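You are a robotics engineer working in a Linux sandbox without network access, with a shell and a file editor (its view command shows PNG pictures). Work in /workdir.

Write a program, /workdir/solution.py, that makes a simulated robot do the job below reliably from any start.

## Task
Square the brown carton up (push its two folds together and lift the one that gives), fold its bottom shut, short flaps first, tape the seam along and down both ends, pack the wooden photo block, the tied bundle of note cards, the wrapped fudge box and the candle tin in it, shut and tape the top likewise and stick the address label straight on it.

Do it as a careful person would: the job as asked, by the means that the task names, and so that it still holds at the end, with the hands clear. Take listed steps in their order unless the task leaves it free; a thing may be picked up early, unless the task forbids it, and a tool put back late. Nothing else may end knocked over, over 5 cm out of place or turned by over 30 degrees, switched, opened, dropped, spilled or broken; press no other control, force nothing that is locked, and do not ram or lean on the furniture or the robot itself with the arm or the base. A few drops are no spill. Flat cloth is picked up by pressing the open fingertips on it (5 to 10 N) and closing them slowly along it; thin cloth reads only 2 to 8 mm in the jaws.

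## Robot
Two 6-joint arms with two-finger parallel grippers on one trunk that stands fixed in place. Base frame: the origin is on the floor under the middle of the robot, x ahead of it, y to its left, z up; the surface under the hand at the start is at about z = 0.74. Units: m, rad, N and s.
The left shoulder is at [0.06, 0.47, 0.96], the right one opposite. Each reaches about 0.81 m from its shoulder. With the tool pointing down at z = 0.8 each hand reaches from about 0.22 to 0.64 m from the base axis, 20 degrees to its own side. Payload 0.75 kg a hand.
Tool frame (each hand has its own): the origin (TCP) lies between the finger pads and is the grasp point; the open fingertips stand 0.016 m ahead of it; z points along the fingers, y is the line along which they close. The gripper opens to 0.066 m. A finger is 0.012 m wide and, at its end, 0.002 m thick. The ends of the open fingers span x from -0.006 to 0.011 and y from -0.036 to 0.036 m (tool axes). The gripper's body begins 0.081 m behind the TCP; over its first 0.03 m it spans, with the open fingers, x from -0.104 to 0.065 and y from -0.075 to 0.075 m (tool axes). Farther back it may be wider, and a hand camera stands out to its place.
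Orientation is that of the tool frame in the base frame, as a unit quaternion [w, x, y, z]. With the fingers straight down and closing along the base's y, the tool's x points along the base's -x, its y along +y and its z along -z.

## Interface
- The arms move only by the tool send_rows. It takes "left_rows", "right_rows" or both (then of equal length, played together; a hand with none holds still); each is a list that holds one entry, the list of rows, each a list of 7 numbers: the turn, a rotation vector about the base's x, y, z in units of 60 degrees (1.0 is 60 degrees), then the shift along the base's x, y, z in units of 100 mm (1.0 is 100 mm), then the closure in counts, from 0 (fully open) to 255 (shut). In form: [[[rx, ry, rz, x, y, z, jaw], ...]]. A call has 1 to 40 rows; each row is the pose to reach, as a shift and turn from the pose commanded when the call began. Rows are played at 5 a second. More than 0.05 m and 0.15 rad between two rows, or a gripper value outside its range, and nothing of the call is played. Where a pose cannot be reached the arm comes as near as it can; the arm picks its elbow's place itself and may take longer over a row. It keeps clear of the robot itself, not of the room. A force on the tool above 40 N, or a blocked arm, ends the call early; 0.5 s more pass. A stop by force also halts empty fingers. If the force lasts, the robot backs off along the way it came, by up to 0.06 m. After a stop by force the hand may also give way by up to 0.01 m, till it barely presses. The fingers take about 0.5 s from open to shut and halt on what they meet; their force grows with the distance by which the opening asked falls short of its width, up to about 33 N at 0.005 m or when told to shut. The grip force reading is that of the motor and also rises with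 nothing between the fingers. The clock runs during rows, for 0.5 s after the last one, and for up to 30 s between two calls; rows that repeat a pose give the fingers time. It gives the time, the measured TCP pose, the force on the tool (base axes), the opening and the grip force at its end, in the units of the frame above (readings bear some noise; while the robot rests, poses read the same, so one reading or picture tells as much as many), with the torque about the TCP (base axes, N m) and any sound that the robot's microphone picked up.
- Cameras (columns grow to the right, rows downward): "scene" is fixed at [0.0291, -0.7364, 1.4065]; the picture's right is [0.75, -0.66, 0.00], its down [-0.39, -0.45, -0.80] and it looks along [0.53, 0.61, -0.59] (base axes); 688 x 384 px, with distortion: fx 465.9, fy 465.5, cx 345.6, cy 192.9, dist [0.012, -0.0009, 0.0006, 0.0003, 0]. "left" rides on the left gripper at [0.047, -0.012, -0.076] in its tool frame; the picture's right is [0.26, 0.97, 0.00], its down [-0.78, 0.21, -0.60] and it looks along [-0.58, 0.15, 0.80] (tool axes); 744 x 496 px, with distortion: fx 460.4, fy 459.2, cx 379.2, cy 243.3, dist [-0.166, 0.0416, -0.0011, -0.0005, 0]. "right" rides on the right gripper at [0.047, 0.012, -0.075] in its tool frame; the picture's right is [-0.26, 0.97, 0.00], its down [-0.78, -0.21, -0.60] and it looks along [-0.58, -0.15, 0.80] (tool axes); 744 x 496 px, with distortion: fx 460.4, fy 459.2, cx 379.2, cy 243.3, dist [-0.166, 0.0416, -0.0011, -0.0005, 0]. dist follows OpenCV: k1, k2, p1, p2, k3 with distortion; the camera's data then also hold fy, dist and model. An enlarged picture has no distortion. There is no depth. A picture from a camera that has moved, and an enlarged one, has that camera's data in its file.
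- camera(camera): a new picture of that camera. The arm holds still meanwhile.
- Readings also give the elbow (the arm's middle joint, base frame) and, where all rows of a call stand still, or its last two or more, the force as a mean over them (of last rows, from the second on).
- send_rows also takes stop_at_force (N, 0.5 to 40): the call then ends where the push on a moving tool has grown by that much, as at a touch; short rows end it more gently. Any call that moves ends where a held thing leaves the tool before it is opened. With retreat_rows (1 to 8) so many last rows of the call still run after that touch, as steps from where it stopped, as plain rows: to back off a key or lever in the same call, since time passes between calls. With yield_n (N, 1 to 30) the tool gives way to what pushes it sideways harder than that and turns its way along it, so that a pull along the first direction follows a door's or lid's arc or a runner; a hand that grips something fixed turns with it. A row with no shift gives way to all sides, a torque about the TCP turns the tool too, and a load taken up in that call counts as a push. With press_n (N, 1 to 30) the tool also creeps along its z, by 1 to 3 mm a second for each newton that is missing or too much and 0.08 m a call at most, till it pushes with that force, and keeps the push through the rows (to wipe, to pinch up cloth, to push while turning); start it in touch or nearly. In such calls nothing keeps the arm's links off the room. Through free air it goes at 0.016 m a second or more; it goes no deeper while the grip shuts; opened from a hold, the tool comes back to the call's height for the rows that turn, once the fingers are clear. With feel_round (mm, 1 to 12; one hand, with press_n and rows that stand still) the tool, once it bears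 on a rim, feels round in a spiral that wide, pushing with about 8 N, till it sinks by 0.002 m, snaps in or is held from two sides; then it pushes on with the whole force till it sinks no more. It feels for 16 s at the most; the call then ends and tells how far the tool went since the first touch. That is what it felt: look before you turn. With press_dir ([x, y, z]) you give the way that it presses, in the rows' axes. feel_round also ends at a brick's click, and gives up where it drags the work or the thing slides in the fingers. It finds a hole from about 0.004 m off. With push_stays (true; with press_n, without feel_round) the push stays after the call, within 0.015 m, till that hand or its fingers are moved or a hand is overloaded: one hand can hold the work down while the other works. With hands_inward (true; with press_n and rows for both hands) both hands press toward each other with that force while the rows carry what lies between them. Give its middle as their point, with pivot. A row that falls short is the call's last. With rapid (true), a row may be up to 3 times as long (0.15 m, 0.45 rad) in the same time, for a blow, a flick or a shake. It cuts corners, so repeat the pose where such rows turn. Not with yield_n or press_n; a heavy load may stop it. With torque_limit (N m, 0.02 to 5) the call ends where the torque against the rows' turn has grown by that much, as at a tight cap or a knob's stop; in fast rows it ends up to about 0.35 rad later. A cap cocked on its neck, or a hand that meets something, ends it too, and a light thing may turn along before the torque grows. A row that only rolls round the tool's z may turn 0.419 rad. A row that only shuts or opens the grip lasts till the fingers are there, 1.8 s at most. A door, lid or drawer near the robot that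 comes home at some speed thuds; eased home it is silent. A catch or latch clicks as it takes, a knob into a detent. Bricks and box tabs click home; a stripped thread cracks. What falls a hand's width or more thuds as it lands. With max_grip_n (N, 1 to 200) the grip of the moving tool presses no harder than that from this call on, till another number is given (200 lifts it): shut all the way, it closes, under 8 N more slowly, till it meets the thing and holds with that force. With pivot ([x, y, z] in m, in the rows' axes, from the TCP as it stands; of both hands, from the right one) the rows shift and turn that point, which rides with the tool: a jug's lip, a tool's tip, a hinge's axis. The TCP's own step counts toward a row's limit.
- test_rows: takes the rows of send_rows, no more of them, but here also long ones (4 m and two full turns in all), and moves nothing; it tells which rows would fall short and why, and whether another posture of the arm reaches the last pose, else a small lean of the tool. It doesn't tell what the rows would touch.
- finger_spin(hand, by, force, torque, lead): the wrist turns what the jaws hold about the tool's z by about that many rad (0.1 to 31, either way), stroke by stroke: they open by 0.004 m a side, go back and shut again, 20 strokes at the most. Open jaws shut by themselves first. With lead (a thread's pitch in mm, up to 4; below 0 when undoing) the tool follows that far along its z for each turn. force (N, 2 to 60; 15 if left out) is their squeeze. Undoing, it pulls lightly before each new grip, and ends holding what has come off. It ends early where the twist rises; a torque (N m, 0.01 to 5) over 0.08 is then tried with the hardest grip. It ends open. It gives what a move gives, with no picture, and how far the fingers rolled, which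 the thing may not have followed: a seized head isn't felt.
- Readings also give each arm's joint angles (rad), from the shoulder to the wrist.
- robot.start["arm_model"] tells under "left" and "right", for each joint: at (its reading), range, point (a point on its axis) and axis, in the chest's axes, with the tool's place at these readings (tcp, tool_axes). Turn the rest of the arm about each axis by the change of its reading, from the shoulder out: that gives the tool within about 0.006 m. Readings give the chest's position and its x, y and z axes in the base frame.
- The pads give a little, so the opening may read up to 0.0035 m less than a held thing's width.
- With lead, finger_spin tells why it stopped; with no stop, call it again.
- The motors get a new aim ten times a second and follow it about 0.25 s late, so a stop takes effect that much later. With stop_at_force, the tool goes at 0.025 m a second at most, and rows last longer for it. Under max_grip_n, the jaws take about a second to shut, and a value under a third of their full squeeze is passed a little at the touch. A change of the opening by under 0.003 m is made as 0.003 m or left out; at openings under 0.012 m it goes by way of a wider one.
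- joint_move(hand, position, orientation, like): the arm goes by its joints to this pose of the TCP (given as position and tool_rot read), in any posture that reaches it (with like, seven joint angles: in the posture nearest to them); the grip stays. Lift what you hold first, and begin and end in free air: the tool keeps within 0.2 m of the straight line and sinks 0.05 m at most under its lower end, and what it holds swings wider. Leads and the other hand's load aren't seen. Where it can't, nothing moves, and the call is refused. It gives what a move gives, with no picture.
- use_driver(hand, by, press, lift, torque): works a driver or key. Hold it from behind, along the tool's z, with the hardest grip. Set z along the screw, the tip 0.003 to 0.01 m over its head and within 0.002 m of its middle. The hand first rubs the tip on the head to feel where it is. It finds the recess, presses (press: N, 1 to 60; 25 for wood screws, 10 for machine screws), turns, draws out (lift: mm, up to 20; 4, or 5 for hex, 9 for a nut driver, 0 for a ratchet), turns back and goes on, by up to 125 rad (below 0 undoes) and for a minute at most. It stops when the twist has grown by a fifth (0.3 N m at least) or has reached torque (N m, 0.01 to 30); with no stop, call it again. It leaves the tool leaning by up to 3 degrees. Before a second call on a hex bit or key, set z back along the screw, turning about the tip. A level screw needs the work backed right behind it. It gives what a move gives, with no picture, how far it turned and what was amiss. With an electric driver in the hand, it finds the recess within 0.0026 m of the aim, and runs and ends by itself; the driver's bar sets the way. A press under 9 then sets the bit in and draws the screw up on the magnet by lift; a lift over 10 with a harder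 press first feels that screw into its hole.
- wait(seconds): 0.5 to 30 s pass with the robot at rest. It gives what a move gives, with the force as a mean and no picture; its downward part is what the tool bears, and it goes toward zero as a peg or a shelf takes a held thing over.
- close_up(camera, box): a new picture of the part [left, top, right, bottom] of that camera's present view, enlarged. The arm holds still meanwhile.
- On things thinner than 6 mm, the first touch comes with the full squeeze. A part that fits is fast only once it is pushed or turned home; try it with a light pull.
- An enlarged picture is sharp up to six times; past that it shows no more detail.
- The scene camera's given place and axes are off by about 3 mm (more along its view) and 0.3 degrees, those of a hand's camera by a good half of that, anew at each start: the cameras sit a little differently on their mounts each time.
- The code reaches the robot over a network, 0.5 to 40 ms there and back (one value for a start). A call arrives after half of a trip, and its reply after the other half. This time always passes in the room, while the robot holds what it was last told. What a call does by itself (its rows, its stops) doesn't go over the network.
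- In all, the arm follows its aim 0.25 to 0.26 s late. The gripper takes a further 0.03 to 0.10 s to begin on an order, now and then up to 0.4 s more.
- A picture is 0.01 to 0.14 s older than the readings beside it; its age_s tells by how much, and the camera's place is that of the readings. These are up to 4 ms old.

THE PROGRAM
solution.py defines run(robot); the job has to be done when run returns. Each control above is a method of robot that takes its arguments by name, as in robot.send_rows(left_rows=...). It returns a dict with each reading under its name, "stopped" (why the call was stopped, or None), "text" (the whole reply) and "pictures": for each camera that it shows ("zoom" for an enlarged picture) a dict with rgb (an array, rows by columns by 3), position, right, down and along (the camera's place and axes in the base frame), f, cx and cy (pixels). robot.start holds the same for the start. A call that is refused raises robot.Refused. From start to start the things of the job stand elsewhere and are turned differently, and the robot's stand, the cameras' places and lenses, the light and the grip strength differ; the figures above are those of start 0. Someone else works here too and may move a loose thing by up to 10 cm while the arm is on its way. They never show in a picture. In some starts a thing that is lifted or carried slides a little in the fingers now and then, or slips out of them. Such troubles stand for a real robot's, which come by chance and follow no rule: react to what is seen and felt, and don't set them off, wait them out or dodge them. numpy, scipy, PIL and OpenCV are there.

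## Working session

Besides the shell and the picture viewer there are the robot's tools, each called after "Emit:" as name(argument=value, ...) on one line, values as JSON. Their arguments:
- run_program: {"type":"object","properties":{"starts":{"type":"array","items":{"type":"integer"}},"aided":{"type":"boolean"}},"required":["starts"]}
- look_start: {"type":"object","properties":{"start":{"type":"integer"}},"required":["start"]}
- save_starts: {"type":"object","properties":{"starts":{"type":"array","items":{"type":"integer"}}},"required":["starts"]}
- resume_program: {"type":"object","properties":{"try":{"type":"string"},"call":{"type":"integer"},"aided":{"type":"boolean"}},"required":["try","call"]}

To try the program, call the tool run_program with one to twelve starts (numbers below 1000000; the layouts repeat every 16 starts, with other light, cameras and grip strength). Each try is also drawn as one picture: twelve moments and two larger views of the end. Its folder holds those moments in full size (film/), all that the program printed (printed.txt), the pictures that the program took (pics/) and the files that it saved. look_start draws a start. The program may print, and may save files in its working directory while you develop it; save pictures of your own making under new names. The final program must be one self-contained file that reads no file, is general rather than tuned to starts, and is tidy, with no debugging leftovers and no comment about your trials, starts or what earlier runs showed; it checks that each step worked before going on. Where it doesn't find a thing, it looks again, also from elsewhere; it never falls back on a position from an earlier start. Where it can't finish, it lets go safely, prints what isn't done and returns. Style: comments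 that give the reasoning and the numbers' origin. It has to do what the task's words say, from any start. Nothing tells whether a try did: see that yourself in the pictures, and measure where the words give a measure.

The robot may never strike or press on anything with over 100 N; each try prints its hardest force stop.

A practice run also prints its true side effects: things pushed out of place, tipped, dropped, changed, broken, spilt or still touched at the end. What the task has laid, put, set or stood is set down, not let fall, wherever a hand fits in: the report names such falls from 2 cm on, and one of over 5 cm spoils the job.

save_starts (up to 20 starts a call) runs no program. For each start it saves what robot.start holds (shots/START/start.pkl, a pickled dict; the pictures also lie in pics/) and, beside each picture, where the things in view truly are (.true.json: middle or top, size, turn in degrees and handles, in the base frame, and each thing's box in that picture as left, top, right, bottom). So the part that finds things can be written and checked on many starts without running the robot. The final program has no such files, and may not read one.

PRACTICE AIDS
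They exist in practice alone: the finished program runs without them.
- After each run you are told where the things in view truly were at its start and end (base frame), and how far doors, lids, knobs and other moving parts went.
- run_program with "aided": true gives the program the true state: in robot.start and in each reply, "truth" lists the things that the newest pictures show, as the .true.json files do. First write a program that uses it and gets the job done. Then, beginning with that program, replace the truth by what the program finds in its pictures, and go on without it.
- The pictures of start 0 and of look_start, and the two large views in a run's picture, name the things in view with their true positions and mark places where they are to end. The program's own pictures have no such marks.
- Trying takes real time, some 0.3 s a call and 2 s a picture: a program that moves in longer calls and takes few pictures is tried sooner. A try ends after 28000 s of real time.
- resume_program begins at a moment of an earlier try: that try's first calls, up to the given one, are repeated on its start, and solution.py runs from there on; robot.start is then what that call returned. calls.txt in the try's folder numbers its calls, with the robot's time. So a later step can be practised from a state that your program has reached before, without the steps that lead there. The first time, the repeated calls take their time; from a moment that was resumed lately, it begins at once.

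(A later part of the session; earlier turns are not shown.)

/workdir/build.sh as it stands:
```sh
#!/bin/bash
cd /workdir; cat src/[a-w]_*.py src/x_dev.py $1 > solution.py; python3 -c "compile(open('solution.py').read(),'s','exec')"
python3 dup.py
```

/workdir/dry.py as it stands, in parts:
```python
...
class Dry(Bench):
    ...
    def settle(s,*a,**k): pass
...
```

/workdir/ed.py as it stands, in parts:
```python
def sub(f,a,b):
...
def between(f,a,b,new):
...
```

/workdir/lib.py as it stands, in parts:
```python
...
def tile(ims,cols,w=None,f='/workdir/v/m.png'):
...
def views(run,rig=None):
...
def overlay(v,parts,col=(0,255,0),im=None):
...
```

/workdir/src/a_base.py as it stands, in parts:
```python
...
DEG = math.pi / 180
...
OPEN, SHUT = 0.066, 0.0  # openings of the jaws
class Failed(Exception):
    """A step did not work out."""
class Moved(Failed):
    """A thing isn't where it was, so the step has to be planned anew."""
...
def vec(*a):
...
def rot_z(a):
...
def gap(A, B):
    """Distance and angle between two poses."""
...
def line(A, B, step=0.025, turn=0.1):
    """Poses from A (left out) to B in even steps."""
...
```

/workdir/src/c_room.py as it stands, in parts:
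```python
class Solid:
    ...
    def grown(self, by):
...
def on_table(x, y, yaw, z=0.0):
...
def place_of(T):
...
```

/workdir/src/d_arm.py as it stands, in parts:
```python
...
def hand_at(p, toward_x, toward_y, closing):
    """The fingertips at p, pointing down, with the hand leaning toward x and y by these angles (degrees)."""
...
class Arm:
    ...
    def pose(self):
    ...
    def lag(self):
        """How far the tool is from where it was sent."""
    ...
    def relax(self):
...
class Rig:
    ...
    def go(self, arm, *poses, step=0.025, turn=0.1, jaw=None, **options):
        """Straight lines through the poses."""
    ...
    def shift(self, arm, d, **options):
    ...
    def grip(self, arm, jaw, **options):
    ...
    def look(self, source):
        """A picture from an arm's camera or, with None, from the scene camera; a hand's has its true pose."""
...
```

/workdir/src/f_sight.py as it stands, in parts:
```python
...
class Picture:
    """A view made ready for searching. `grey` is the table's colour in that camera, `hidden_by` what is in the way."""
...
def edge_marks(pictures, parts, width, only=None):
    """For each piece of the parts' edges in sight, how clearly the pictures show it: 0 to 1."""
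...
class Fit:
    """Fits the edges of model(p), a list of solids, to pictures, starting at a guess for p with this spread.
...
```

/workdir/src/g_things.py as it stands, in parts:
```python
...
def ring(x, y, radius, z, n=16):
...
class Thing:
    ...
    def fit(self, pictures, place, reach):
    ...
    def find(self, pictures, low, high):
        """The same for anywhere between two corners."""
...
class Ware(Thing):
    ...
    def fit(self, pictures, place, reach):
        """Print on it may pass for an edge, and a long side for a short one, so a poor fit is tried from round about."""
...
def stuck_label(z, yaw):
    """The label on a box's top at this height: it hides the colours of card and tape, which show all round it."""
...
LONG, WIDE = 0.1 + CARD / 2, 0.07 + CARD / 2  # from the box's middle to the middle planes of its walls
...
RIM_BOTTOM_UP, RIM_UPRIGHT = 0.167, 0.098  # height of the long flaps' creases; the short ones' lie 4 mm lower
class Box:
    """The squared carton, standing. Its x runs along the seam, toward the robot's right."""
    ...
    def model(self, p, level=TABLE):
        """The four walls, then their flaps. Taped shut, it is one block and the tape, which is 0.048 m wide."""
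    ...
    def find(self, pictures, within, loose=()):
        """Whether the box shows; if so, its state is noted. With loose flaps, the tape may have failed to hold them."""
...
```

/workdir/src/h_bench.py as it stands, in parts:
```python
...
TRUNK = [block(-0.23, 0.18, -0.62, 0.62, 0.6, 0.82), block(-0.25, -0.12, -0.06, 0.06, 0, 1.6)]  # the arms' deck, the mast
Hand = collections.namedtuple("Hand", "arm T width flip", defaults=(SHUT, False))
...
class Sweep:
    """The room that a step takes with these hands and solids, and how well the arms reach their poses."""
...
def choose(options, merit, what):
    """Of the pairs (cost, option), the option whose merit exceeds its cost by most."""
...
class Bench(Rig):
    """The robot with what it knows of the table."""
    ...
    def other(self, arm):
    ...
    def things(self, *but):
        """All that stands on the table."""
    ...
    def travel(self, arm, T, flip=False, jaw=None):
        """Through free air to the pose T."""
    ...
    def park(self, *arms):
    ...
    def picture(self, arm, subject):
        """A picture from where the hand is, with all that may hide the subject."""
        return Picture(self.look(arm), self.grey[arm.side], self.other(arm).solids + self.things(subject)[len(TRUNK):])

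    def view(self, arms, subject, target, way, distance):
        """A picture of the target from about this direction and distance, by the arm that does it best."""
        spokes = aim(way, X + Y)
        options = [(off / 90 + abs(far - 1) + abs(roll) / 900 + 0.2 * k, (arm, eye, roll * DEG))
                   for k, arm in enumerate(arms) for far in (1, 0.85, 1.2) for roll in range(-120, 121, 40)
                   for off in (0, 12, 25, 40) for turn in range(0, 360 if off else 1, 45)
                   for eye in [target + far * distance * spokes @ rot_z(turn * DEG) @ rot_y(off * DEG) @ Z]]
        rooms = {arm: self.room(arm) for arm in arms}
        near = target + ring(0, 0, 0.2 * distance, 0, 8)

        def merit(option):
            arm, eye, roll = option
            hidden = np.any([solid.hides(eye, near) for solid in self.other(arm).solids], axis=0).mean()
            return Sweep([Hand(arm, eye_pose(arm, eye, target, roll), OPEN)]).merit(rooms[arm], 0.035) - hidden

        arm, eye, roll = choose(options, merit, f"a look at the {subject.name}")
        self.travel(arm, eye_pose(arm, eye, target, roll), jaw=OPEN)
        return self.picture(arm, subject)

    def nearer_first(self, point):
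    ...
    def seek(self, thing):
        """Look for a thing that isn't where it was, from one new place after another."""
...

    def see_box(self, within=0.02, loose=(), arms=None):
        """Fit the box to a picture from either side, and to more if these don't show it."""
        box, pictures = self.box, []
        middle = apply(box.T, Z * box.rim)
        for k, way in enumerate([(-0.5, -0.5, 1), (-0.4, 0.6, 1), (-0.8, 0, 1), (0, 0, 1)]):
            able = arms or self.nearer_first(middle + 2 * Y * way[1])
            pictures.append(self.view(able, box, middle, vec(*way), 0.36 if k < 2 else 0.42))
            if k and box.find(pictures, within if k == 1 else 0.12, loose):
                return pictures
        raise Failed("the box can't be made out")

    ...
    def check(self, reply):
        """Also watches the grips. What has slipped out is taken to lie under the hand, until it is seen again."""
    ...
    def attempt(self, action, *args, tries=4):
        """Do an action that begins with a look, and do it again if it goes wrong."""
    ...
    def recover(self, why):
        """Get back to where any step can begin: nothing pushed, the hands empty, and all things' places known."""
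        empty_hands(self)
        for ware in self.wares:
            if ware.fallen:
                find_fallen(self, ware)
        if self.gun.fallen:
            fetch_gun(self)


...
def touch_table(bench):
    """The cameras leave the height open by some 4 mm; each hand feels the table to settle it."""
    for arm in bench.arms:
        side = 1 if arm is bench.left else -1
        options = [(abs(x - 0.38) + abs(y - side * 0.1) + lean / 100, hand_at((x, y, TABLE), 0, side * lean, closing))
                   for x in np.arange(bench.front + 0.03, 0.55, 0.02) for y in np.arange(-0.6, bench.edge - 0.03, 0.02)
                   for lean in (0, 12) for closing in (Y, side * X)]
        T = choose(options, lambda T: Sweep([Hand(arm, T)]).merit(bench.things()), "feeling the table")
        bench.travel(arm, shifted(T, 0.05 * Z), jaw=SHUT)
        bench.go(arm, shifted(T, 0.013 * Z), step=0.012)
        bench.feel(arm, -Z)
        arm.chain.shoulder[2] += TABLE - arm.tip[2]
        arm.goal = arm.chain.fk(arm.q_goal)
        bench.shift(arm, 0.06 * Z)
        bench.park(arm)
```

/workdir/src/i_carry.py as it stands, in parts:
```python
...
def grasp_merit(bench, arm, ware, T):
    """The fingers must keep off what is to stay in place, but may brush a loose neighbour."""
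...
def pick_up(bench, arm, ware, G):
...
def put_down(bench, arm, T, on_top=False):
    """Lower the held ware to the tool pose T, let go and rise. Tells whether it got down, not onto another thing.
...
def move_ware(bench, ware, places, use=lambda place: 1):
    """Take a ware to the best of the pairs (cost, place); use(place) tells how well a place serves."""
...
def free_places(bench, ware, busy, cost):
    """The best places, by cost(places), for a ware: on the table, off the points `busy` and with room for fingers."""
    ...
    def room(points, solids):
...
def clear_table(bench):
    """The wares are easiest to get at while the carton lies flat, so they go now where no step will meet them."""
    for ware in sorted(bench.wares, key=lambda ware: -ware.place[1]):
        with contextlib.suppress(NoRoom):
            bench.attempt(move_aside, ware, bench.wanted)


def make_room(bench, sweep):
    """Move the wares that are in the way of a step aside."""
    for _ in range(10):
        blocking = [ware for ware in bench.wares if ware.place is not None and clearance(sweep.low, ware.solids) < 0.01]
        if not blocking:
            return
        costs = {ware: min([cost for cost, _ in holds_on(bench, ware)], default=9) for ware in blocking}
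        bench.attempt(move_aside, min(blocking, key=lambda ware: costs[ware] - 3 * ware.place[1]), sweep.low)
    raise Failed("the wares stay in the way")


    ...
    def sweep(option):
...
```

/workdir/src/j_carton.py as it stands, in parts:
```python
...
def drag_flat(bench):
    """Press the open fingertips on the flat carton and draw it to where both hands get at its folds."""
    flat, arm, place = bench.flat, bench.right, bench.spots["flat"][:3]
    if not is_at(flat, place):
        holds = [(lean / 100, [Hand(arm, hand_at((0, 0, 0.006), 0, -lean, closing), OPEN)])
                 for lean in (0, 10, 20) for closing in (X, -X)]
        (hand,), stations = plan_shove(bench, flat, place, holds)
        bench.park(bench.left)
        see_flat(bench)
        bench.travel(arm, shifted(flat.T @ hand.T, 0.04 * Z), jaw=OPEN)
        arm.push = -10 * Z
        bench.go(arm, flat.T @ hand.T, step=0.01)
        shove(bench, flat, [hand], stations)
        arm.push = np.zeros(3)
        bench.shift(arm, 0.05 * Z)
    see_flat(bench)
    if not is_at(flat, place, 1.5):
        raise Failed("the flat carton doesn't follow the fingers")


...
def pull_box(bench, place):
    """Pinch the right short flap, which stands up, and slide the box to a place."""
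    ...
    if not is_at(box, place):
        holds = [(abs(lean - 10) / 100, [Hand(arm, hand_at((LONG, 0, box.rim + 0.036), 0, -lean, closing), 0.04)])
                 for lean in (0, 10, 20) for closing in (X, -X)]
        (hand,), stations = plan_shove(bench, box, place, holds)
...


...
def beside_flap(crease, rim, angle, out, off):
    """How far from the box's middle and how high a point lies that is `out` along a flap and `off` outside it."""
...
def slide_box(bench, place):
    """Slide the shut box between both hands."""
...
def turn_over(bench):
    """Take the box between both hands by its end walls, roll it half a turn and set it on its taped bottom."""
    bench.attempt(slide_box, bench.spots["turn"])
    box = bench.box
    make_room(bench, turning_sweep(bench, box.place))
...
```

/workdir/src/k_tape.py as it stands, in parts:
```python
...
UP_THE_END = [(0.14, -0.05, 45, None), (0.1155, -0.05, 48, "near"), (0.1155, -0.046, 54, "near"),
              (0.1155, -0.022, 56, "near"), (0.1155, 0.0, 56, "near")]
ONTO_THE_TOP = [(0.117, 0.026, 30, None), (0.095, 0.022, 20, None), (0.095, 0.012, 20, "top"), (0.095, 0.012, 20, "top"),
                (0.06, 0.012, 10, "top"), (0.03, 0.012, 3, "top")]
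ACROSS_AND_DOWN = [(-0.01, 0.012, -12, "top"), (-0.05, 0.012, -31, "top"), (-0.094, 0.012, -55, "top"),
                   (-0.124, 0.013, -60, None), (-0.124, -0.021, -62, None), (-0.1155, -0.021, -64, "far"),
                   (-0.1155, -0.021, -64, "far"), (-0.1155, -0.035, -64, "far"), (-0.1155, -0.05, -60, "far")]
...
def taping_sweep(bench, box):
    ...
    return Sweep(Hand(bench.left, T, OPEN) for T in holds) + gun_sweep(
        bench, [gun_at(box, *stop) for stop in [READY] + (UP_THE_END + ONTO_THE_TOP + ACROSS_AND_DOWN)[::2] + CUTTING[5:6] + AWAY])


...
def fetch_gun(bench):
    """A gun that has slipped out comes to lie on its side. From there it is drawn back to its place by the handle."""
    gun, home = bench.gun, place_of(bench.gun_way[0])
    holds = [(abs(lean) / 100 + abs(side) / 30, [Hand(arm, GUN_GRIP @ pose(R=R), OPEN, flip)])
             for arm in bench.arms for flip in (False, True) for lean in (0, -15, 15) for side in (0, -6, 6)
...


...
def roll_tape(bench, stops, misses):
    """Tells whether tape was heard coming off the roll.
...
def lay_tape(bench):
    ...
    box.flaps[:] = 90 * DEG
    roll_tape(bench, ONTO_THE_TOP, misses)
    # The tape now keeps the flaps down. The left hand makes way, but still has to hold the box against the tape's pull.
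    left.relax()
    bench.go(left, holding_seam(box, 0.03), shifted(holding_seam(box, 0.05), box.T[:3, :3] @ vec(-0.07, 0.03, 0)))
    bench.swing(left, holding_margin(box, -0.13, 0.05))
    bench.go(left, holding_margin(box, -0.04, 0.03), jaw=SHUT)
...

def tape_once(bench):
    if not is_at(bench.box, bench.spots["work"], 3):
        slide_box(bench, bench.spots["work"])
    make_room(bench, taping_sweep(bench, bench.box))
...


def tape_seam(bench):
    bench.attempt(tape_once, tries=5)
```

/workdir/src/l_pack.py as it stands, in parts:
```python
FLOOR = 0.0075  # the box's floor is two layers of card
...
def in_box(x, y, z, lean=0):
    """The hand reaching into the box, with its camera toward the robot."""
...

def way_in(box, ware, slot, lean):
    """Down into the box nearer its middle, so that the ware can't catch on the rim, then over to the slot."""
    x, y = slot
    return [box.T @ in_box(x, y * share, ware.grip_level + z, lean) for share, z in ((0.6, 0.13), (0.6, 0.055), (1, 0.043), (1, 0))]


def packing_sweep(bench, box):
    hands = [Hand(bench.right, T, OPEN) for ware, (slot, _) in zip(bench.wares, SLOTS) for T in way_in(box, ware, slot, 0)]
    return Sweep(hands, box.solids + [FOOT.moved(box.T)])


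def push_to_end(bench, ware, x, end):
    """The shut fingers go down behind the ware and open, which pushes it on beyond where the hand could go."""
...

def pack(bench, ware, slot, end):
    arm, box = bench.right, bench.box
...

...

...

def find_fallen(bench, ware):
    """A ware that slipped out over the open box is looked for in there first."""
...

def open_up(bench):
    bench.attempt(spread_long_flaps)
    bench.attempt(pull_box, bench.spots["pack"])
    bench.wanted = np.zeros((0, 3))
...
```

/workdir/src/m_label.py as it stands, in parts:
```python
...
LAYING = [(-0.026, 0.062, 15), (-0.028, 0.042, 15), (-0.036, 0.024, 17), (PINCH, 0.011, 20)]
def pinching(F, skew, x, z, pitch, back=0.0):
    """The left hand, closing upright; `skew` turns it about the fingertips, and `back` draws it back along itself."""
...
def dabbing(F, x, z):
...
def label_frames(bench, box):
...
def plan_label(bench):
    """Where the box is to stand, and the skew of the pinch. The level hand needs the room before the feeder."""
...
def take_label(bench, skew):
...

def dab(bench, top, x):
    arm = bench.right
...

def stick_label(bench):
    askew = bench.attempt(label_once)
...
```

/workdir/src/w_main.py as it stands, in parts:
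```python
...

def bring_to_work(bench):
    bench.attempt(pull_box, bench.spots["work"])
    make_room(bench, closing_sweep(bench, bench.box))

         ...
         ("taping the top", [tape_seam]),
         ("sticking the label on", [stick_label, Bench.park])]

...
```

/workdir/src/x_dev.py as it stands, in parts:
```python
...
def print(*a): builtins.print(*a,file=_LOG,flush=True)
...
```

```bash
cd /workdir && export OMP_NUM_THREADS=1 OPENBLAS_NUM_THREADS=1; cat > t9.py <<'E'
from lib import *
V=[v for v in views('100_start52') if v.n in (781,783,785,838,840,842)]; print([v.n for v in V])
b=Box((0.336,-0.216,-92*DEG),RIM_UPRIGHT,[90]*4); b.taped=True; ims=[]
for S in (V[:3],V[3:]):
    P=[Picture(v,v.grey) for v in S]; f=Fit(P,b.model,b.state,np.r_[.01,.01,.1,.1,[.05]*4],0.008); print(f.p[:3],f.support,[edge_marks([p],b.model(f.p),0.0012).mean().round(2) for p in P])
    ims+=[overlay(v,b.model(f.p)) for v in S]
tile(ims,3,600)
E
python3 t9.py
```

```text
[781, 783, 785, 838, 840, 842]
[ 0.3342 -0.2179 -1.6051] 0.6379065327769313 [np.float64(0.35), np.float64(0.78), np.float64(0.83)]
[ 0.3381 -0.2134 -1.5936] 0.5912503040726319 [np.float64(0.36), np.float64(0.75), np.float64(0.7)]
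```

View /workdir/v/m.png

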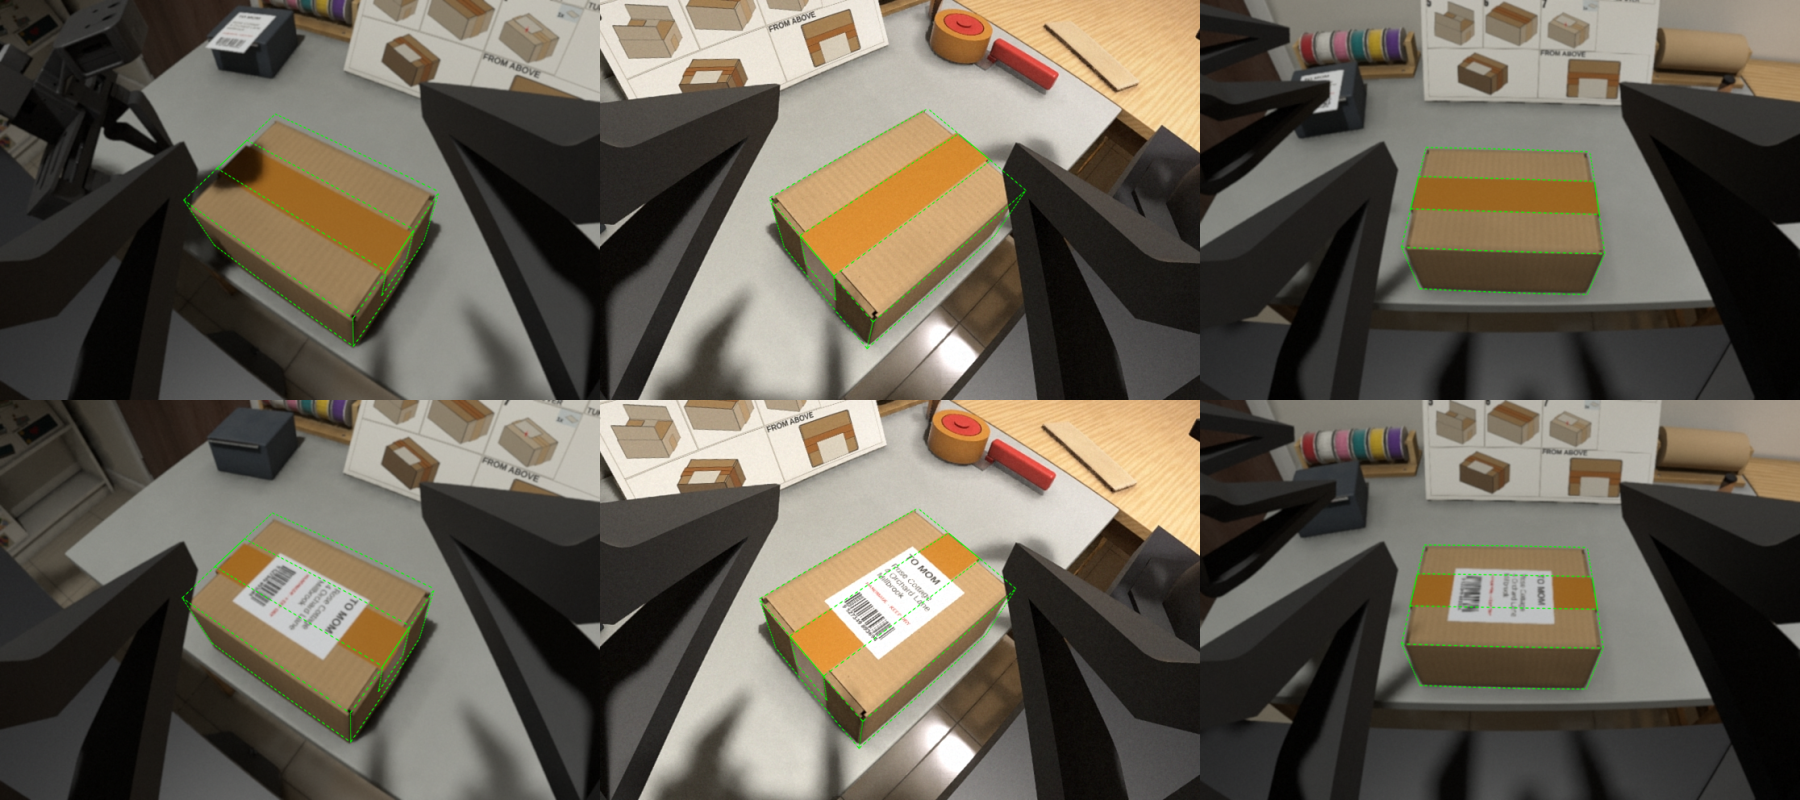

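```bash
cd /workdir && export OMP_NUM_THREADS=1 OPENBLAS_NUM_THREADS=1; cat > /tmp/e1.py <<'E'
from ed import *
sub('h_bench.py','''        """A picture from where the hand is, with all that may hide the subject."""
        return Picture(self.look(arm), self.grey[arm.side], self.other(arm).solids + self.things(subject)[len(TRUNK):])
''','''        """A picture from where the hand is."""
        return Picture(self.look(arm), self.grey[arm.side], self.screens(arm, subject))

    def screens(self, arm, subject):
        """What may hide the subject from this hand's camera. The wares are too low for that."""
        return self.other(arm).solids + self.things(subject, *self.wares)[len(TRUNK):]
''')
sub('h_bench.py','''        rooms = {arm: self.room(arm) for arm in arms}
        near = target + ring(0, 0, 0.2 * distance, 0, 8)
''','''        rooms, screens = ({arm: self.room(arm) for arm in arms}, {arm: self.screens(arm, subject) for arm in arms})
        near = target + ring(0, 0, (0.1 if subject in self.wares else 0.2) * distance, 0, 8)
''')
sub('h_bench.py','''for solid in self.other(arm).solids], axis=0).mean()''','''for solid in screens[arm]], axis=0).mean()''')
sub('h_bench.py','''    def see_box(self, within''','''    def see_wares(self):
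        """Someone may have moved a ware into the way. One that doesn't show is sought again when its turn comes."""
        unseen = sorted((ware for ware in self.wares if ware.place is not None), key=lambda ware: ware.place[0])
        while unseen:
            ware, unseen = unseen[0], unseen[1:]
            with contextlib.suppress(Failed):
                group = [other.T[:3, 3] for other in [ware] + unseen if gap(other.T, ware.T)[0] < 0.24]
                middle = (ware.T[:3, 3] + 2 * np.mean(group, axis=0)) / 3
                picture = self.view(self.nearer_first(middle), ware, middle, vec(-0.2, 0, 1), 0.36)
                unseen = [other for other in unseen if not other.check([picture], other.place)]
                if not ware.check([picture], ware.place):
                    self.seek(ware)
            if not unseen:
                self.park()

    def see_box(self, within''')
sub('h_bench.py','''            if k and box.find(pictures, within if k == 1 else 0.12, loose):
                return pictures
''','''            # From a cramped posture a camera's place is less exact, and one such picture spoils the fit.
            if k and (box.find(pictures, within if k == 1 else 0.12, loose) or k > 1 and box.find(pictures[-2:], 0.12, loose)):
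                return pictures
''')
sub('h_bench.py','''        if self.gun.fallen:
            fetch_gun(self)
''','''        self.see_wares()
        with contextlib.suppress(Failed):  # the job may not need it any more
            fetch_gun(self)
''')
sub('k_tape.py','''    gun, home = bench.gun, place_of(bench.gun_way[0])
''','''    if not bench.gun.fallen:
        return
    gun, home = bench.gun, place_of(bench.gun_way[0])
''')
sub('k_tape.py','''def tape_once(bench):
''','''def tape_once(bench):
    fetch_gun(bench)
''')
sub('k_tape.py','''def tape_seam(bench):
''','''def tape_seam(bench):
    bench.see_wares()
''')
sub('k_tape.py','''ONTO_THE_TOP = [(0.117, 0.026, 30, None), (0.095, 0.022, 20, None), (0.095, 0.012, 20, "top"), (0.095, 0.012, 20, "top"),
                (0.06, 0.012, 10, "top"), (0.03, 0.012, 3, "top")]
''','''ONTO_THE_TOP = [(0.117, 0.029, 30, None), (0.087, 0.025, 20, None), (0.087, 0.012, 20, "top"), (0.087, 0.012, 20, "top"),
                (0.058, 0.012, 10, "top")]
ALONG = [(0.03, 0.012, 3, "top")]
''')
sub('k_tape.py','''    roll_tape(bench, ONTO_THE_TOP, misses)
''','''    roll_tape(bench, ONTO_THE_TOP, misses)
    if bench.right.lag @ box.T[:3, 0] > 0.011:  # the tape has pulled the roller back over the edge; land farther in
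        roll_tape(bench, ONTO_THE_TOP[:1] + [(x - 0.015, *rest) for x, *rest in ONTO_THE_TOP[1:]], misses)
    roll_tape(bench, ALONG, misses)
''')
sub('k_tape.py','''(UP_THE_END + ONTO_THE_TOP + ACROSS_AND_DOWN)[::2]''','''(UP_THE_END + ONTO_THE_TOP + ALONG + ACROSS_AND_DOWN)[::2]''')
sub('i_carry.py','''            bench.attempt(move_aside, ware, bench.wanted)
''','''            bench.attempt(move_aside, ware, bench.wanted)
    bench.see_wares()
''')
sub('i_carry.py','''- 3 * ware.place[1]), sweep.low)
''','''- 3 * ware.place[1]), sweep.low)
        bench.see_wares()
''')
sub('j_carton.py','''        holds = [(lean / 100, [Hand(arm, hand_at((0, 0, 0.006), 0, -lean, closing), OPEN)])''','''        holds = [(lean / 100, [Hand(arm, hand_at((0, 0, 0.0105), 0, -lean, closing), OPEN)])''')
sub('j_carton.py','''        arm.push = -10 * Z
''','''        arm.push = -13 * Z
''')
sub('j_carton.py','''    """Press the open fingertips on the flat carton and draw it to where both hands get at its folds."""''','''    """Press the open fingertips on the flat carton, which gapes to 0.011 m, and draw it to where both hands get at it."""''')
sub('j_carton.py','''        holds = [(abs(lean - 10) / 100, [Hand(arm, hand_at((LONG, 0, box.rim + 0.036), 0, -lean, closing), 0.04)])
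''','''        slant = box.flaps[1] / DEG
        x, z = beside_flap(LONG, box.rim - 0.004, slant, 0.04, 0)
        holds = [(abs(lean - 10) / 100, [Hand(arm, hand_at((x, 0, z), -slant, -lean, closing), 0.04)])
''')
sub('j_carton.py','''        bench.shift(arm, 0.06 * Z)
        bench.see_box()
''','''        bench.shift(arm, 0.06 * Z)
        bench.see_box(loose=(0, 1))
''')
sub('j_carton.py','''    bench.attempt(slide_box, bench.spots["turn"])
''','''    bench.see_wares()
    bench.attempt(slide_box, bench.spots["turn"])
''')
sub('w_main.py','''def bring_to_work(bench):
''','''def bring_to_work(bench):
    bench.see_wares()
''')
sub('w_main.py','''         ("sticking the label on", [stick_label, Bench.park])]''','''         ("sticking the label on", [stick_label]),
         ("tidying up", [fetch_gun, Bench.park])]''')
sub('l_pack.py','''def open_up(bench):
''','''def open_up(bench):
    bench.see_wares()
''')
between('l_pack.py','def way_in(','def packing_sweep','''def way_in(box, ware, slot, lean):
    """Down into the box nearer its middle, so that the ware can't catch on the rim, then over to the slot."""
    x, y = slot
    return [box.T @ in_box(x, y * share, ware.grip_level + z, lean)
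            for share, z in ((0.6, 0.13), (0.6, 0.066), (0.6, 0.055), (1, 0.043), (1, 0.033), (1, 0))]


''')
between('l_pack.py','def pack(bench','def find_fallen','''def plan_packing(bench, ware, slot):
    """The hand's lean in the box, and a function that rates a place of the ware and gives the best grasp there."""
    arm, box = bench.right, bench.box
    solids = [solid.grown(-0.003) for solid in box.solids]
    lean = choose([(abs(lean) / 100, lean) for lean in (0, -5, 5, -10, 10)],
                  lambda lean: Sweep(Hand(arm, T, OPEN) for T in way_in(box, ware, slot, lean)).merit(solids, 0.012),
                  f"packing the {ware.name}")
    holds = [pose(-FLOOR * Z, rot_z(turn * DEG)) @ in_box(0, 0, ware.grip_level, lean)
             for turn in range(0, 360, 30 if ware.round else 180)]

    def best_hold(place):
        return max(((grasp_merit(bench, arm, ware, on_table(*place) @ G), G) for G in holds), key=lambda pair: pair[0])

    return lean, best_hold


def pack(bench, ware, slot, end):
    arm, box = bench.right, bench.box
    if ware.place is None:  # it has slipped out over the box and lies in it
        return
    best_hold = plan_packing(bench, ware, slot)[1]
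    if best_hold(ware.place)[0] < 0.6:  # then it is first brought within the right hand's reach
        near = vec(bench.front + 0.07, box.place[1] + 0.22)
        places = free_places(bench, ware, np.zeros((0, 3)), lambda p: 2 * np.linalg.norm(p[:, :2] - near, axis=1))
        move_ware(bench, ware, places, lambda place: best_hold(place)[0])
    bench.see_box(loose=(0, 1))
    lean, best_hold = plan_packing(bench, ware, slot)
    merit, G = best_hold(ware.place)
    if merit <= 0:
        raise Moved(f"the {ware.name} lies awkwardly")
    pick_up(bench, arm, ware, G)
    way = way_in(box, ware, slot, lean)
    bench.travel(arm, way[0])
    bench.settle(arm)
    for T in way[1:-1]:
        bench.go(arm, T, step=0.015)
        if arm.lag[2] > 0.006 and T is not way[-2]:  # in the last step it may already stand on another ware
            bench.go(arm, way[0])
            raise Failed("the hand catches on the box")
    on_floor = put_down(bench, arm, way[-1], on_top=True)
    ware.place = None
    if end and on_floor:
        push_to_end(bench, ware, slot[0], end)
    bench.go(arm, way[2], way[0])


''')
between('m_label.py','def dab(bench','def stick_label','''def dab(bench, top, x, stay=False):
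    """The right hand's fingertips press on the label, one to either side of its middle line."""
    arm = bench.right
    bench.go(arm, dabbing(top, x, 0.015))
    arm.push = -6 * Z
    bench.go(arm, dabbing(top, x, 0.001), step=0.005)
    if not stay:
        arm.relax()
        bench.go(arm, dabbing(top, x, 0.015), step=0.008)


def lay_label(bench, skew):
    """The left hand lays the label along the seam, and lets go once the right one has pressed the far half on."""
    left, right = bench.arms
    top = label_frames(bench, bench.box)[1]
    bench.travel(left, pinching(top, skew, LAYING[0][0], 0.11, 15), flip=True)
    bench.go(left, pinching(top, skew, *LAYING[0]))
    bench.settle(left)
    bench.go(left, *(pinching(top, skew, *stop) for stop in LAYING[1:]), step=0.005)
    bench.travel(right, dabbing(top, 0.04, 0.07), jaw=0.043)
    dab(bench, top, 0.04)
    dab(bench, top, 0.005, stay=True)
    bench.grip(left, 0.008)
    for back, step in ((0.012, 0.004), (0.045, 0.008), (0.09, 0.02)):
        bench.go(left, pinching(top, skew, *LAYING[-1], back), step=step)
    bench.park(left)
    right.relax()
    bench.go(right, dabbing(top, 0.005, 0.04), step=0.008)


def see_label(bench):
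    """The label on the box, or None."""
    pictures, box = bench.see_box(), bench.box
    label = stuck_label(box.top, box.place[2])
    return label if label.find(pictures, box.place[:2] - 0.05, box.place[:2] + 0.05) else None


def label_once(bench):
    """Gives the angle between the label and the seam."""
    if not see_label(bench):
        place, skew = plan_label(bench)
        slide_box(bench, place)
        bench.park(bench.right)
        take_label(bench, skew)
        lay_label(bench, skew)
    top = label_frames(bench, bench.box)[1]
    bench.park(bench.left)
    bench.travel(bench.right, dabbing(top, 0.005, 0.04), jaw=0.043)
    for x in (0.005, -0.022, -0.047, 0.047):
        dab(bench, top, x)
    bench.go(bench.right, dabbing(top, 0.047, 0.07))
    label = see_label(bench)
    if not label:
        raise Failed("the label isn't on the box")
    return gap(label.T, bench.box.T)[1]


''')
E
python3 /tmp/e1.py; ./build.sh; cat dall.sh; sed -n 1,80p dry.py
```

```text
#!/bin/bash
# dry run of many layouts in two processes
export OMP_NUM_THREADS=1 OPENBLAS_NUM_THREADS=1; cd /workdir
A=(); B=(); i=0; for n in "$@"; do if (( i%2 )); then B+=($n); else A+=($n); fi; i=$((i+1)); done
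OUT=v/a.png python3 dry.py ${A[@]} > v/a.txt 2>&1 &
OUT=v/b.png python3 dry.py ${B[@]} > v/b.txt 2>&1; wait; cat v/a.txt v/b.txt | grep -v "right box 0.00[0-3]  @pu" | cut -c1-220
# kinematic dry run over the stored layouts
from lib import *
import traceback,builtins
db=pickle.load(open('/workdir/db.pkl','rb'))
def where():
    f=sys._getframe(); names=[]
    while f:
        if '/src/' in f.f_code.co_filename and f.f_code.co_filename[-11:] not in('rc/d_arm.py',): names.append(f'{f.f_code.co_name}:{f.f_lineno}')
        f=f.f_back
    return '<'.join([n for n in names if not n.startswith(('attempt','<'))][:3])
class Dry(Bench):
    verbose=False; calls=0; rows=0; pics=0; moves=0
    def call(s,name,**kw): s.calls+=1; s.heard='snap rip'; return {}
    def picture(s,arm,subject): s.pics+=1; return None
    def settle(s,*a,**k): pass
    def feel(s,arm,way,most=0): s.shift(arm,Z*(TABLE-min(apply(arm.goal,finger_skin(arm.jaw))[:,2])))
    def jump(s,arm,q): arm.flip=q[4]<0; arm.command(arm.chain.fk(q)); arm.q_read=arm.q_goal-arm.offset
    def hold(s,*a): s.moves+=1; Bench.hold(s,*a)
    def recover(s,why): print('   RETRY',why); Bench.recover(s,why)
    def play(s,paths,jaws=None,pushes=None,**kw):
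        n=max(len(p) for p in paths.values()); s.calls+=1; s.rows+=n; worst={}; s.heard='snap rip'
        def note(k,v,lim,x=''):
            if v<lim and v<worst.get(k,(9,))[0]: worst[k]=(v,x)
        for a,j in (jaws or {}).items():
            if a.thing is None:
                a.width=j
                if j==SHUT and 'max_grip_n' in kw:
                    ys=np.arange(-a.jaw/2,a.jaw/2,0.0005); P=apply(a.goal,np.c_[0*ys,ys,0*ys+0.008]); inside=np.min([q.distance(P) for q in s.solids(s.wares+[s.box])+(put(s.gun.parts,s.gun.T) if s.gun.place is not None else [])],axis=0)<0
                    a.width=inside.sum()*0.0005
            a.jaw=j
        for i in range(n):
            for a,p in paths.items():
                q0=a.q_goal; a.command(p[min(i,len(p)-1)]); q=a.q_goal; a.q_read=q-a.offset
                note(a.side+' jump',-np.abs(q-q0).max(),-0.4,np.round(q,2)); note(a.side+' ease',a.ease(a.goal,a.flip),0.04,np.round(q,2))
            for a in paths:
                P=a.skin(a.q,round(a.width,3)); w=where()
                note(a.side+' other arm',clearance(P,s.other(a).solids),0.008); note(a.side+' trunk',clearance(P,TRUNK),0.02); note(a.side+' backdrop',clearance(P,s.backdrop),0.008)
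                if a.thing is not s.gun: note(a.side+' table',P[:,2].min()-TABLE,-0.004)
                if 'take_gun' not in w and 'return_gun' not in w: note(a.side+' gun',clearance(P,s.solids([s.gun])),0.008)
                if 'take_label' not in w: note(a.side+' feeder',clearance(P,s.solids([s.label])),0.006)
                for t in s.wares:
                    if t.place is not None and np.linalg.norm(t.place[:2]-a.tip[:2])>0.02: note(a.side+' '+t.name,clearance(P,t.solids),0.003)
                if s.box and 'shove' not in w and 'turn_over' not in w:
                    Q=apply(a.goal,np.r_[HAND_SKIN,finger_skin(round(a.width,3),0.03)]); note(a.side+' box',clearance(Q,s.box.solids[:4] if 'flaps' in w or 'tape_seam' in w else s.box.solids),0.003)
        for k,(v,x) in worst.items():
            if (k,where()) not in s.said: s.said.add((k,where())); print(f'   {k} {v:.3f} {x} @{where()}')
import lib; lib.check_tape=lambda b:None
class _Fit:
    def __init__(s,pics,model,guess,*a): s.p=np.zeros(len(guess)); s.support=1
lib.Fit=_Fit
_pr=lib.plan_raising
def _pr2(b,box):
    r=_pr(b,box)
    if box is b.box: print('   raising',r)
    return r
lib.plan_raising=_pr2
Thing.find=lambda s,*a:(setattr(s,'place',vec(*a[1]+0.05,s.yaws[0]+0.6)) if s.name=='stuck label' else 0) or True; Thing.check=lambda s,*a,**k:True; Box.find=lambda s,*a,**k:True
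def make(n,seed=None):
    b=Dry(FakeRobot(pickle.load(open(f'/workdir/shots/{n}/start.pkl','rb')))); L=db[n]; b.said=set(); rng=np.random.default_rng(n if seed is None else seed)
    for a in b.arms:
        a.offset=rng.normal(0,1,6)*ARM_SPREAD[:6]; a.rest(); a.command(PARK[a.side]); a.q_read=a.q_goal-a.offset
    for t in b.wares+[b.flat,b.gun,b.label]:
        t.place=L[t.name].copy()
        if seed is not None: t.place+=rng.normal(0,1,3)*(0.003,0.003,0.02)
    b.wares[3].place[2]=0
    import lib
    vals=[L['front'],L['edge'],L['back']]; lib.straight_edge=lambda *a:(vals.pop(0),1); find_things(b,None,None)
    return b
def draw(b,title):
    im=np.full((220,400,3),255,np.uint8); S=340; px=lambda p:(int((0.43-p[1])*S),int((0.8-p[0])*S))
    cv2.rectangle(im,px((b.front,b.edge)),px((0.9,b.edge-1)),(200,200,200))
    for p in b.wanted[::2]: cv2.circle(im,px(p),0,(255,200,200))
    for t,col in [(w,(0,140,0)) for w in b.wares]+[(b.flat,(150,90,0)),(b.box,(150,90,0)),(b.gun,(255,0,0)),(b.label,(0,0,0))]:
        for q in b.solids([t]): cv2.polylines(im,[cv2.convexHull(np.array([px(p) for p in q.skin(0.01)]))],True,col,1,cv2.LINE_AA)
    cv2.putText(im,title,(5,15),0,0.5,(0,0,0)); return im
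def one(n,seed=None,upto=99):
    b=make(n,seed); t0=time.time(); print('layout',n,flush=True); ims=[]
    try:
        for k,act in enumerate([a for _,acts in STEPS for a in acts][1:upto]):
            act(b)
```

```bash
cd /workdir && export OMP_NUM_THREADS=1 OPENBLAS_NUM_THREADS=1; python3 - <<'E'
s=open('dry.py').read()
s=s.replace("def make(n,seed=None):","""_sl=lib.see_label
def _sl2(b):
    r=_sl(b); b.nl=getattr(b,'nl',0)+1; return r if b.nl>1 else None
lib.see_label=_sl2
def make(n,seed=None):""")
open('dry.py','w').write(s)
E
time ./dall.sh $(seq 0 15)
```

```text
layout 0
    {'flat': [0.372, -0.26, -90.0, -85.0], 'work': [0.36, -0.1, -50.0], 'turn': [0.375, -0.2, -90.0], 'pack': [0.39, -0.27, -50.0]}
   raising (0.38, -0.57, 7.5)
   right ease 0.025 [-0.27  0.38  1.83  2.98 -0.91 -0.1 ] @travel:144<grip_handle:97<take_gun:113
   right ease 0.030 [-0.27  0.4   1.84  2.97 -0.87 -0.1 ] @grip_handle:99<take_gun:113<tape_once:274
   right ease 0.022 [-0.27  0.36  1.83  2.98 -0.93 -0.11] @return_gun:136<empty_hands:62<tape_once:276
   raising (0.38, -0.57, 7.5)
   right trunk 0.018  @roll_tape:196<lay_tape:230<tape_once:275
    calls 571 rows 4343 pics 67 picks 12 cpu 51
layout 2
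    {'flat': [0.416, -0.12, -90.0, -65.0], 'work': [0.39, -0.04, -50.0], 'turn': [0.405, -0.08, -90.0], 'pack': [0.405, -0.27, -50.0]}
   raising (0.42, -0.48, 7.5)
   raising (0.42, -0.48, 7.5)
   right trunk 0.018  @roll_tape:196<lay_tape:230<tape_once:275
    calls 581 rows 4381 pics 68 picks 13 cpu 41
layout 4
    {'flat': [0.374, -0.26, -90.0, -85.0], 'work': [0.36, -0.1, -50.0], 'turn': [0.42, -0.2, -90.0], 'pack': [0.39, -0.27, -50.0]}
   raising (0.38, -0.57, 7.5)
   raising (0.38, -0.57, 7.5)
   right trunk 0.018  @roll_tape:196<lay_tape:230<tape_once:275
    calls 579 rows 4455 pics 69 picks 12 cpu 59
layout 6
    {'flat': [0.416, -0.24, -90.0, -75.0], 'work': [0.39, -0.06, -50.0], 'turn': [0.405, -0.1, -90.0], 'pack': [0.405, -0.27, -50.0]}
   raising (0.38, -0.48, 7.5)
   raising (0.38, -0.48, 7.5)
   right trunk 0.018  @roll_tape:196<lay_tape:230<tape_once:275
    calls 605 rows 4715 pics 73 picks 14 cpu 37
layout 8
    {'flat': [0.422, -0.18, -90.0, -75.0], 'work': [0.39, -0.06, -50.0], 'turn': [0.405, -0.1, -90.0], 'pack': [0.405, -0.27, -50.0]}
   raising (0.42, -0.57, 5)
   raising (0.42, -0.57, 5)
   right trunk 0.018  @roll_tape:196<lay_tape:230<tape_once:275
    calls 564 rows 4358 pics 67 picks 12 cpu 41
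layout 10
    {'flat': [0.404, -0.2, -90.0, -75.0], 'work': [0.39, -0.06, -50.0], 'turn': [0.375, -0.1, -90.0], 'pack': [0.405, -0.27, -50.0]}
   raising (0.42, -0.48, 7.5)
   right box 0.002  @travel:144<pick_up:32<move_ware:79
   right box 0.003  @travel:146<pick_up:32<move_ware:79
   right box -0.001  @pick_up:35<move_ware:79<pack:63
   raising (0.42, -0.48, 7.5)
   right trunk 0.018  @roll_tape:196<lay_tape:230<tape_once:275
    calls 584 rows 4487 pics 68 picks 13 cpu 37
layout 12
    {'flat': [0.374, -0.24, -90.0, -75.0], 'work': [0.36, -0.1, -50.0], 'turn': [0.405, -0.14, -90.0], 'pack': [0.39, -0.27, -50.0]}
   raising (0.38, -0.57, 5)
   raising (0.38, -0.57, 5)
   right trunk 0.018  @roll_tape:196<lay_tape:230<tape_once:275
    calls 594 rows 4401 pics 69 picks 14 cpu 43
layout 14
    {'flat': [0.37, -0.12, -90.0, -65.0], 'work': [0.375, -0.04, -50.0], 'turn': [0.375, -0.06, -90.0], 'pack': [0.39, -0.27, -50.0]}
   raising (0.42, -0.48, 7.5)
   raising (0.42, -0.48, 7.5)
   right trunk 0.018  @roll_tape:196<lay_tape:230<tape_once:275
    calls 583 rows 4473 pics 68 picks 13 cpu 33
layout 1
    {'flat': [0.39, -0.06, -90.0, -65.0], 'work': [0.375, -0.02, -50.0], 'turn': [0.39, -0.0, -90.0], 'pack': [0.375, -0.25, -50.0]}
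   raising (0.42, -0.48, 7.5)
   raising (0.38, -0.48, 5)
   right ease 0.034 [ 0.18  0.26  2.03  3.03 -0.88  0.34] @travel:144<grip_handle:97<take_gun:113
   right ease 0.037 [ 0.18  0.29  2.04  3.03 -0.84  0.34] @grip_handle:99<take_gun:113<tape_once:274
   right trunk 0.018  @roll_tape:196<lay_tape:230<tape_once:275
   right ease 0.031 [ 0.18  0.24  2.02  3.03 -0.91  0.34] @return_gun:136<empty_hands:62<tape_once:276
    calls 584 rows 4460 pics 68 picks 13 cpu 49
layout 3
    {'flat': [0.372, -0.28, -90.0, -75.0], 'work': [0.36, -0.1, -50.0], 'turn': [0.375, -0.2, -90.0], 'pack': [0.39, -0.27, -50.0]}
   raising (0.38, -0.57, 3)
   right backdrop -0.001  @move_gun:124<take_gun:116<tape_once:274
   right backdrop -0.001  @move_gun:124<return_gun:134<empty_hands:62
   right box 0.002  @travel:144<pick_up:32<move_ware:79
   right box 0.002  @travel:146<pick_up:32<move_ware:79
   right box 0.002  @pick_up:35<move_ware:79<pack:63
   right feeder 0.003  @pick_up:35<move_ware:79<pack:63
   right box 0.002  @pick_up:37<move_ware:79<pack:63
   right feeder 0.001  @pick_up:37<move_ware:79<pack:63
   right feeder 0.004  @pick_up:39<move_ware:79<pack:63
   right feeder 0.004  @pick_up:45<move_ware:79<pack:63
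   right box 0.001  @pick_up:45<move_ware:79<pack:63
   raising (0.38, -0.57, 3)
   right trunk 0.018  @roll_tape:196<lay_tape:230<tape_once:275
    calls 582 rows 4418 pics 68 picks 13 cpu 61
layout 5
    {'flat': [0.37, -0.12, -90.0, -75.0], 'work': [0.375, -0.08, -50.0], 'turn': [0.39, -0.12, -90.0], 'pack': [0.39, -0.27, -50.0]}
   raising (0.42, -0.48, 3)
   raising (0.42, -0.48, 3)
   right trunk 0.018  @roll_tape:196<lay_tape:230<tape_once:275
    calls 570 rows 4408 pics 67 picks 12 cpu 42
layout 7
    {'flat': [0.376, -0.1, -90.0, -75.0], 'work': [0.375, -0.06, -50.0], 'turn': [0.39, -0.06, -90.0], 'pack': [0.39, -0.27, -50.0]}
   raising (0.42, -0.48, 7.5)
   raising (0.42, -0.48, 7.5)
   right trunk 0.018  @roll_tape:196<lay_tape:230<tape_once:275
    calls 583 rows 4494 pics 68 picks 13 cpu 42
layout 9
    {'flat': [0.378, -0.06, -90.0, -65.0], 'work': [0.36, 0.0, -50.0], 'turn': [0.39, -0.0, -90.0], 'pack': [0.36, -0.27, -50.0]}
   raising (0.42, -0.48, 7.5)
   raising (0.42, -0.48, 7.5)
   right trunk 0.018  @roll_tape:196<lay_tape:230<tape_once:275
    calls 594 rows 4541 pics 70 picks 13 cpu 44
layout 11
    {'flat': [0.426, -0.06, -90.0, -65.0], 'work': [0.375, 0.0, -50.0], 'turn': [0.39, -0.04, -90.0], 'pack': [0.405, -0.21, -50.0]}
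   raising (0.42, -0.48, 10)
   raising (0.42, -0.48, 10)
   right trunk 0.018  @roll_tape:196<lay_tape:230<tape_once:275
    calls 577 rows 4374 pics 66 picks 13 cpu 41
layout 13
    {'flat': [0.366, -0.1, -90.0, -75.0], 'work': [0.375, -0.06, -50.0], 'turn': [0.39, -0.1, -90.0], 'pack': [0.39, -0.27, -50.0]}
   raising (0.38, -0.57, 5)
   raising (0.38, -0.57, 5)
   right trunk 0.018  @roll_tape:196<lay_tape:230<tape_once:275
    calls 584 rows 4434 pics 68 picks 13 cpu 43
layout 15
    {'flat': [0.368, -0.1, -90.0, -75.0], 'work': [0.375, -0.08, -50.0], 'turn': [0.375, -0.1, -90.0], 'pack': [0.39, -0.27, -50.0]}
   raising (0.42, -0.48, 3)
   raising (0.42, -0.48, 3)
   right trunk 0.018  @roll_tape:196<lay_tape:230<tape_once:275
    calls 569 rows 4386 pics 66 picks 13 cpu 34
real	5m57.009s
user	11m26.154s
sys	0m5.071s
```

```bash
cd /workdir && ./build.sh
```

```text
(no output)
```

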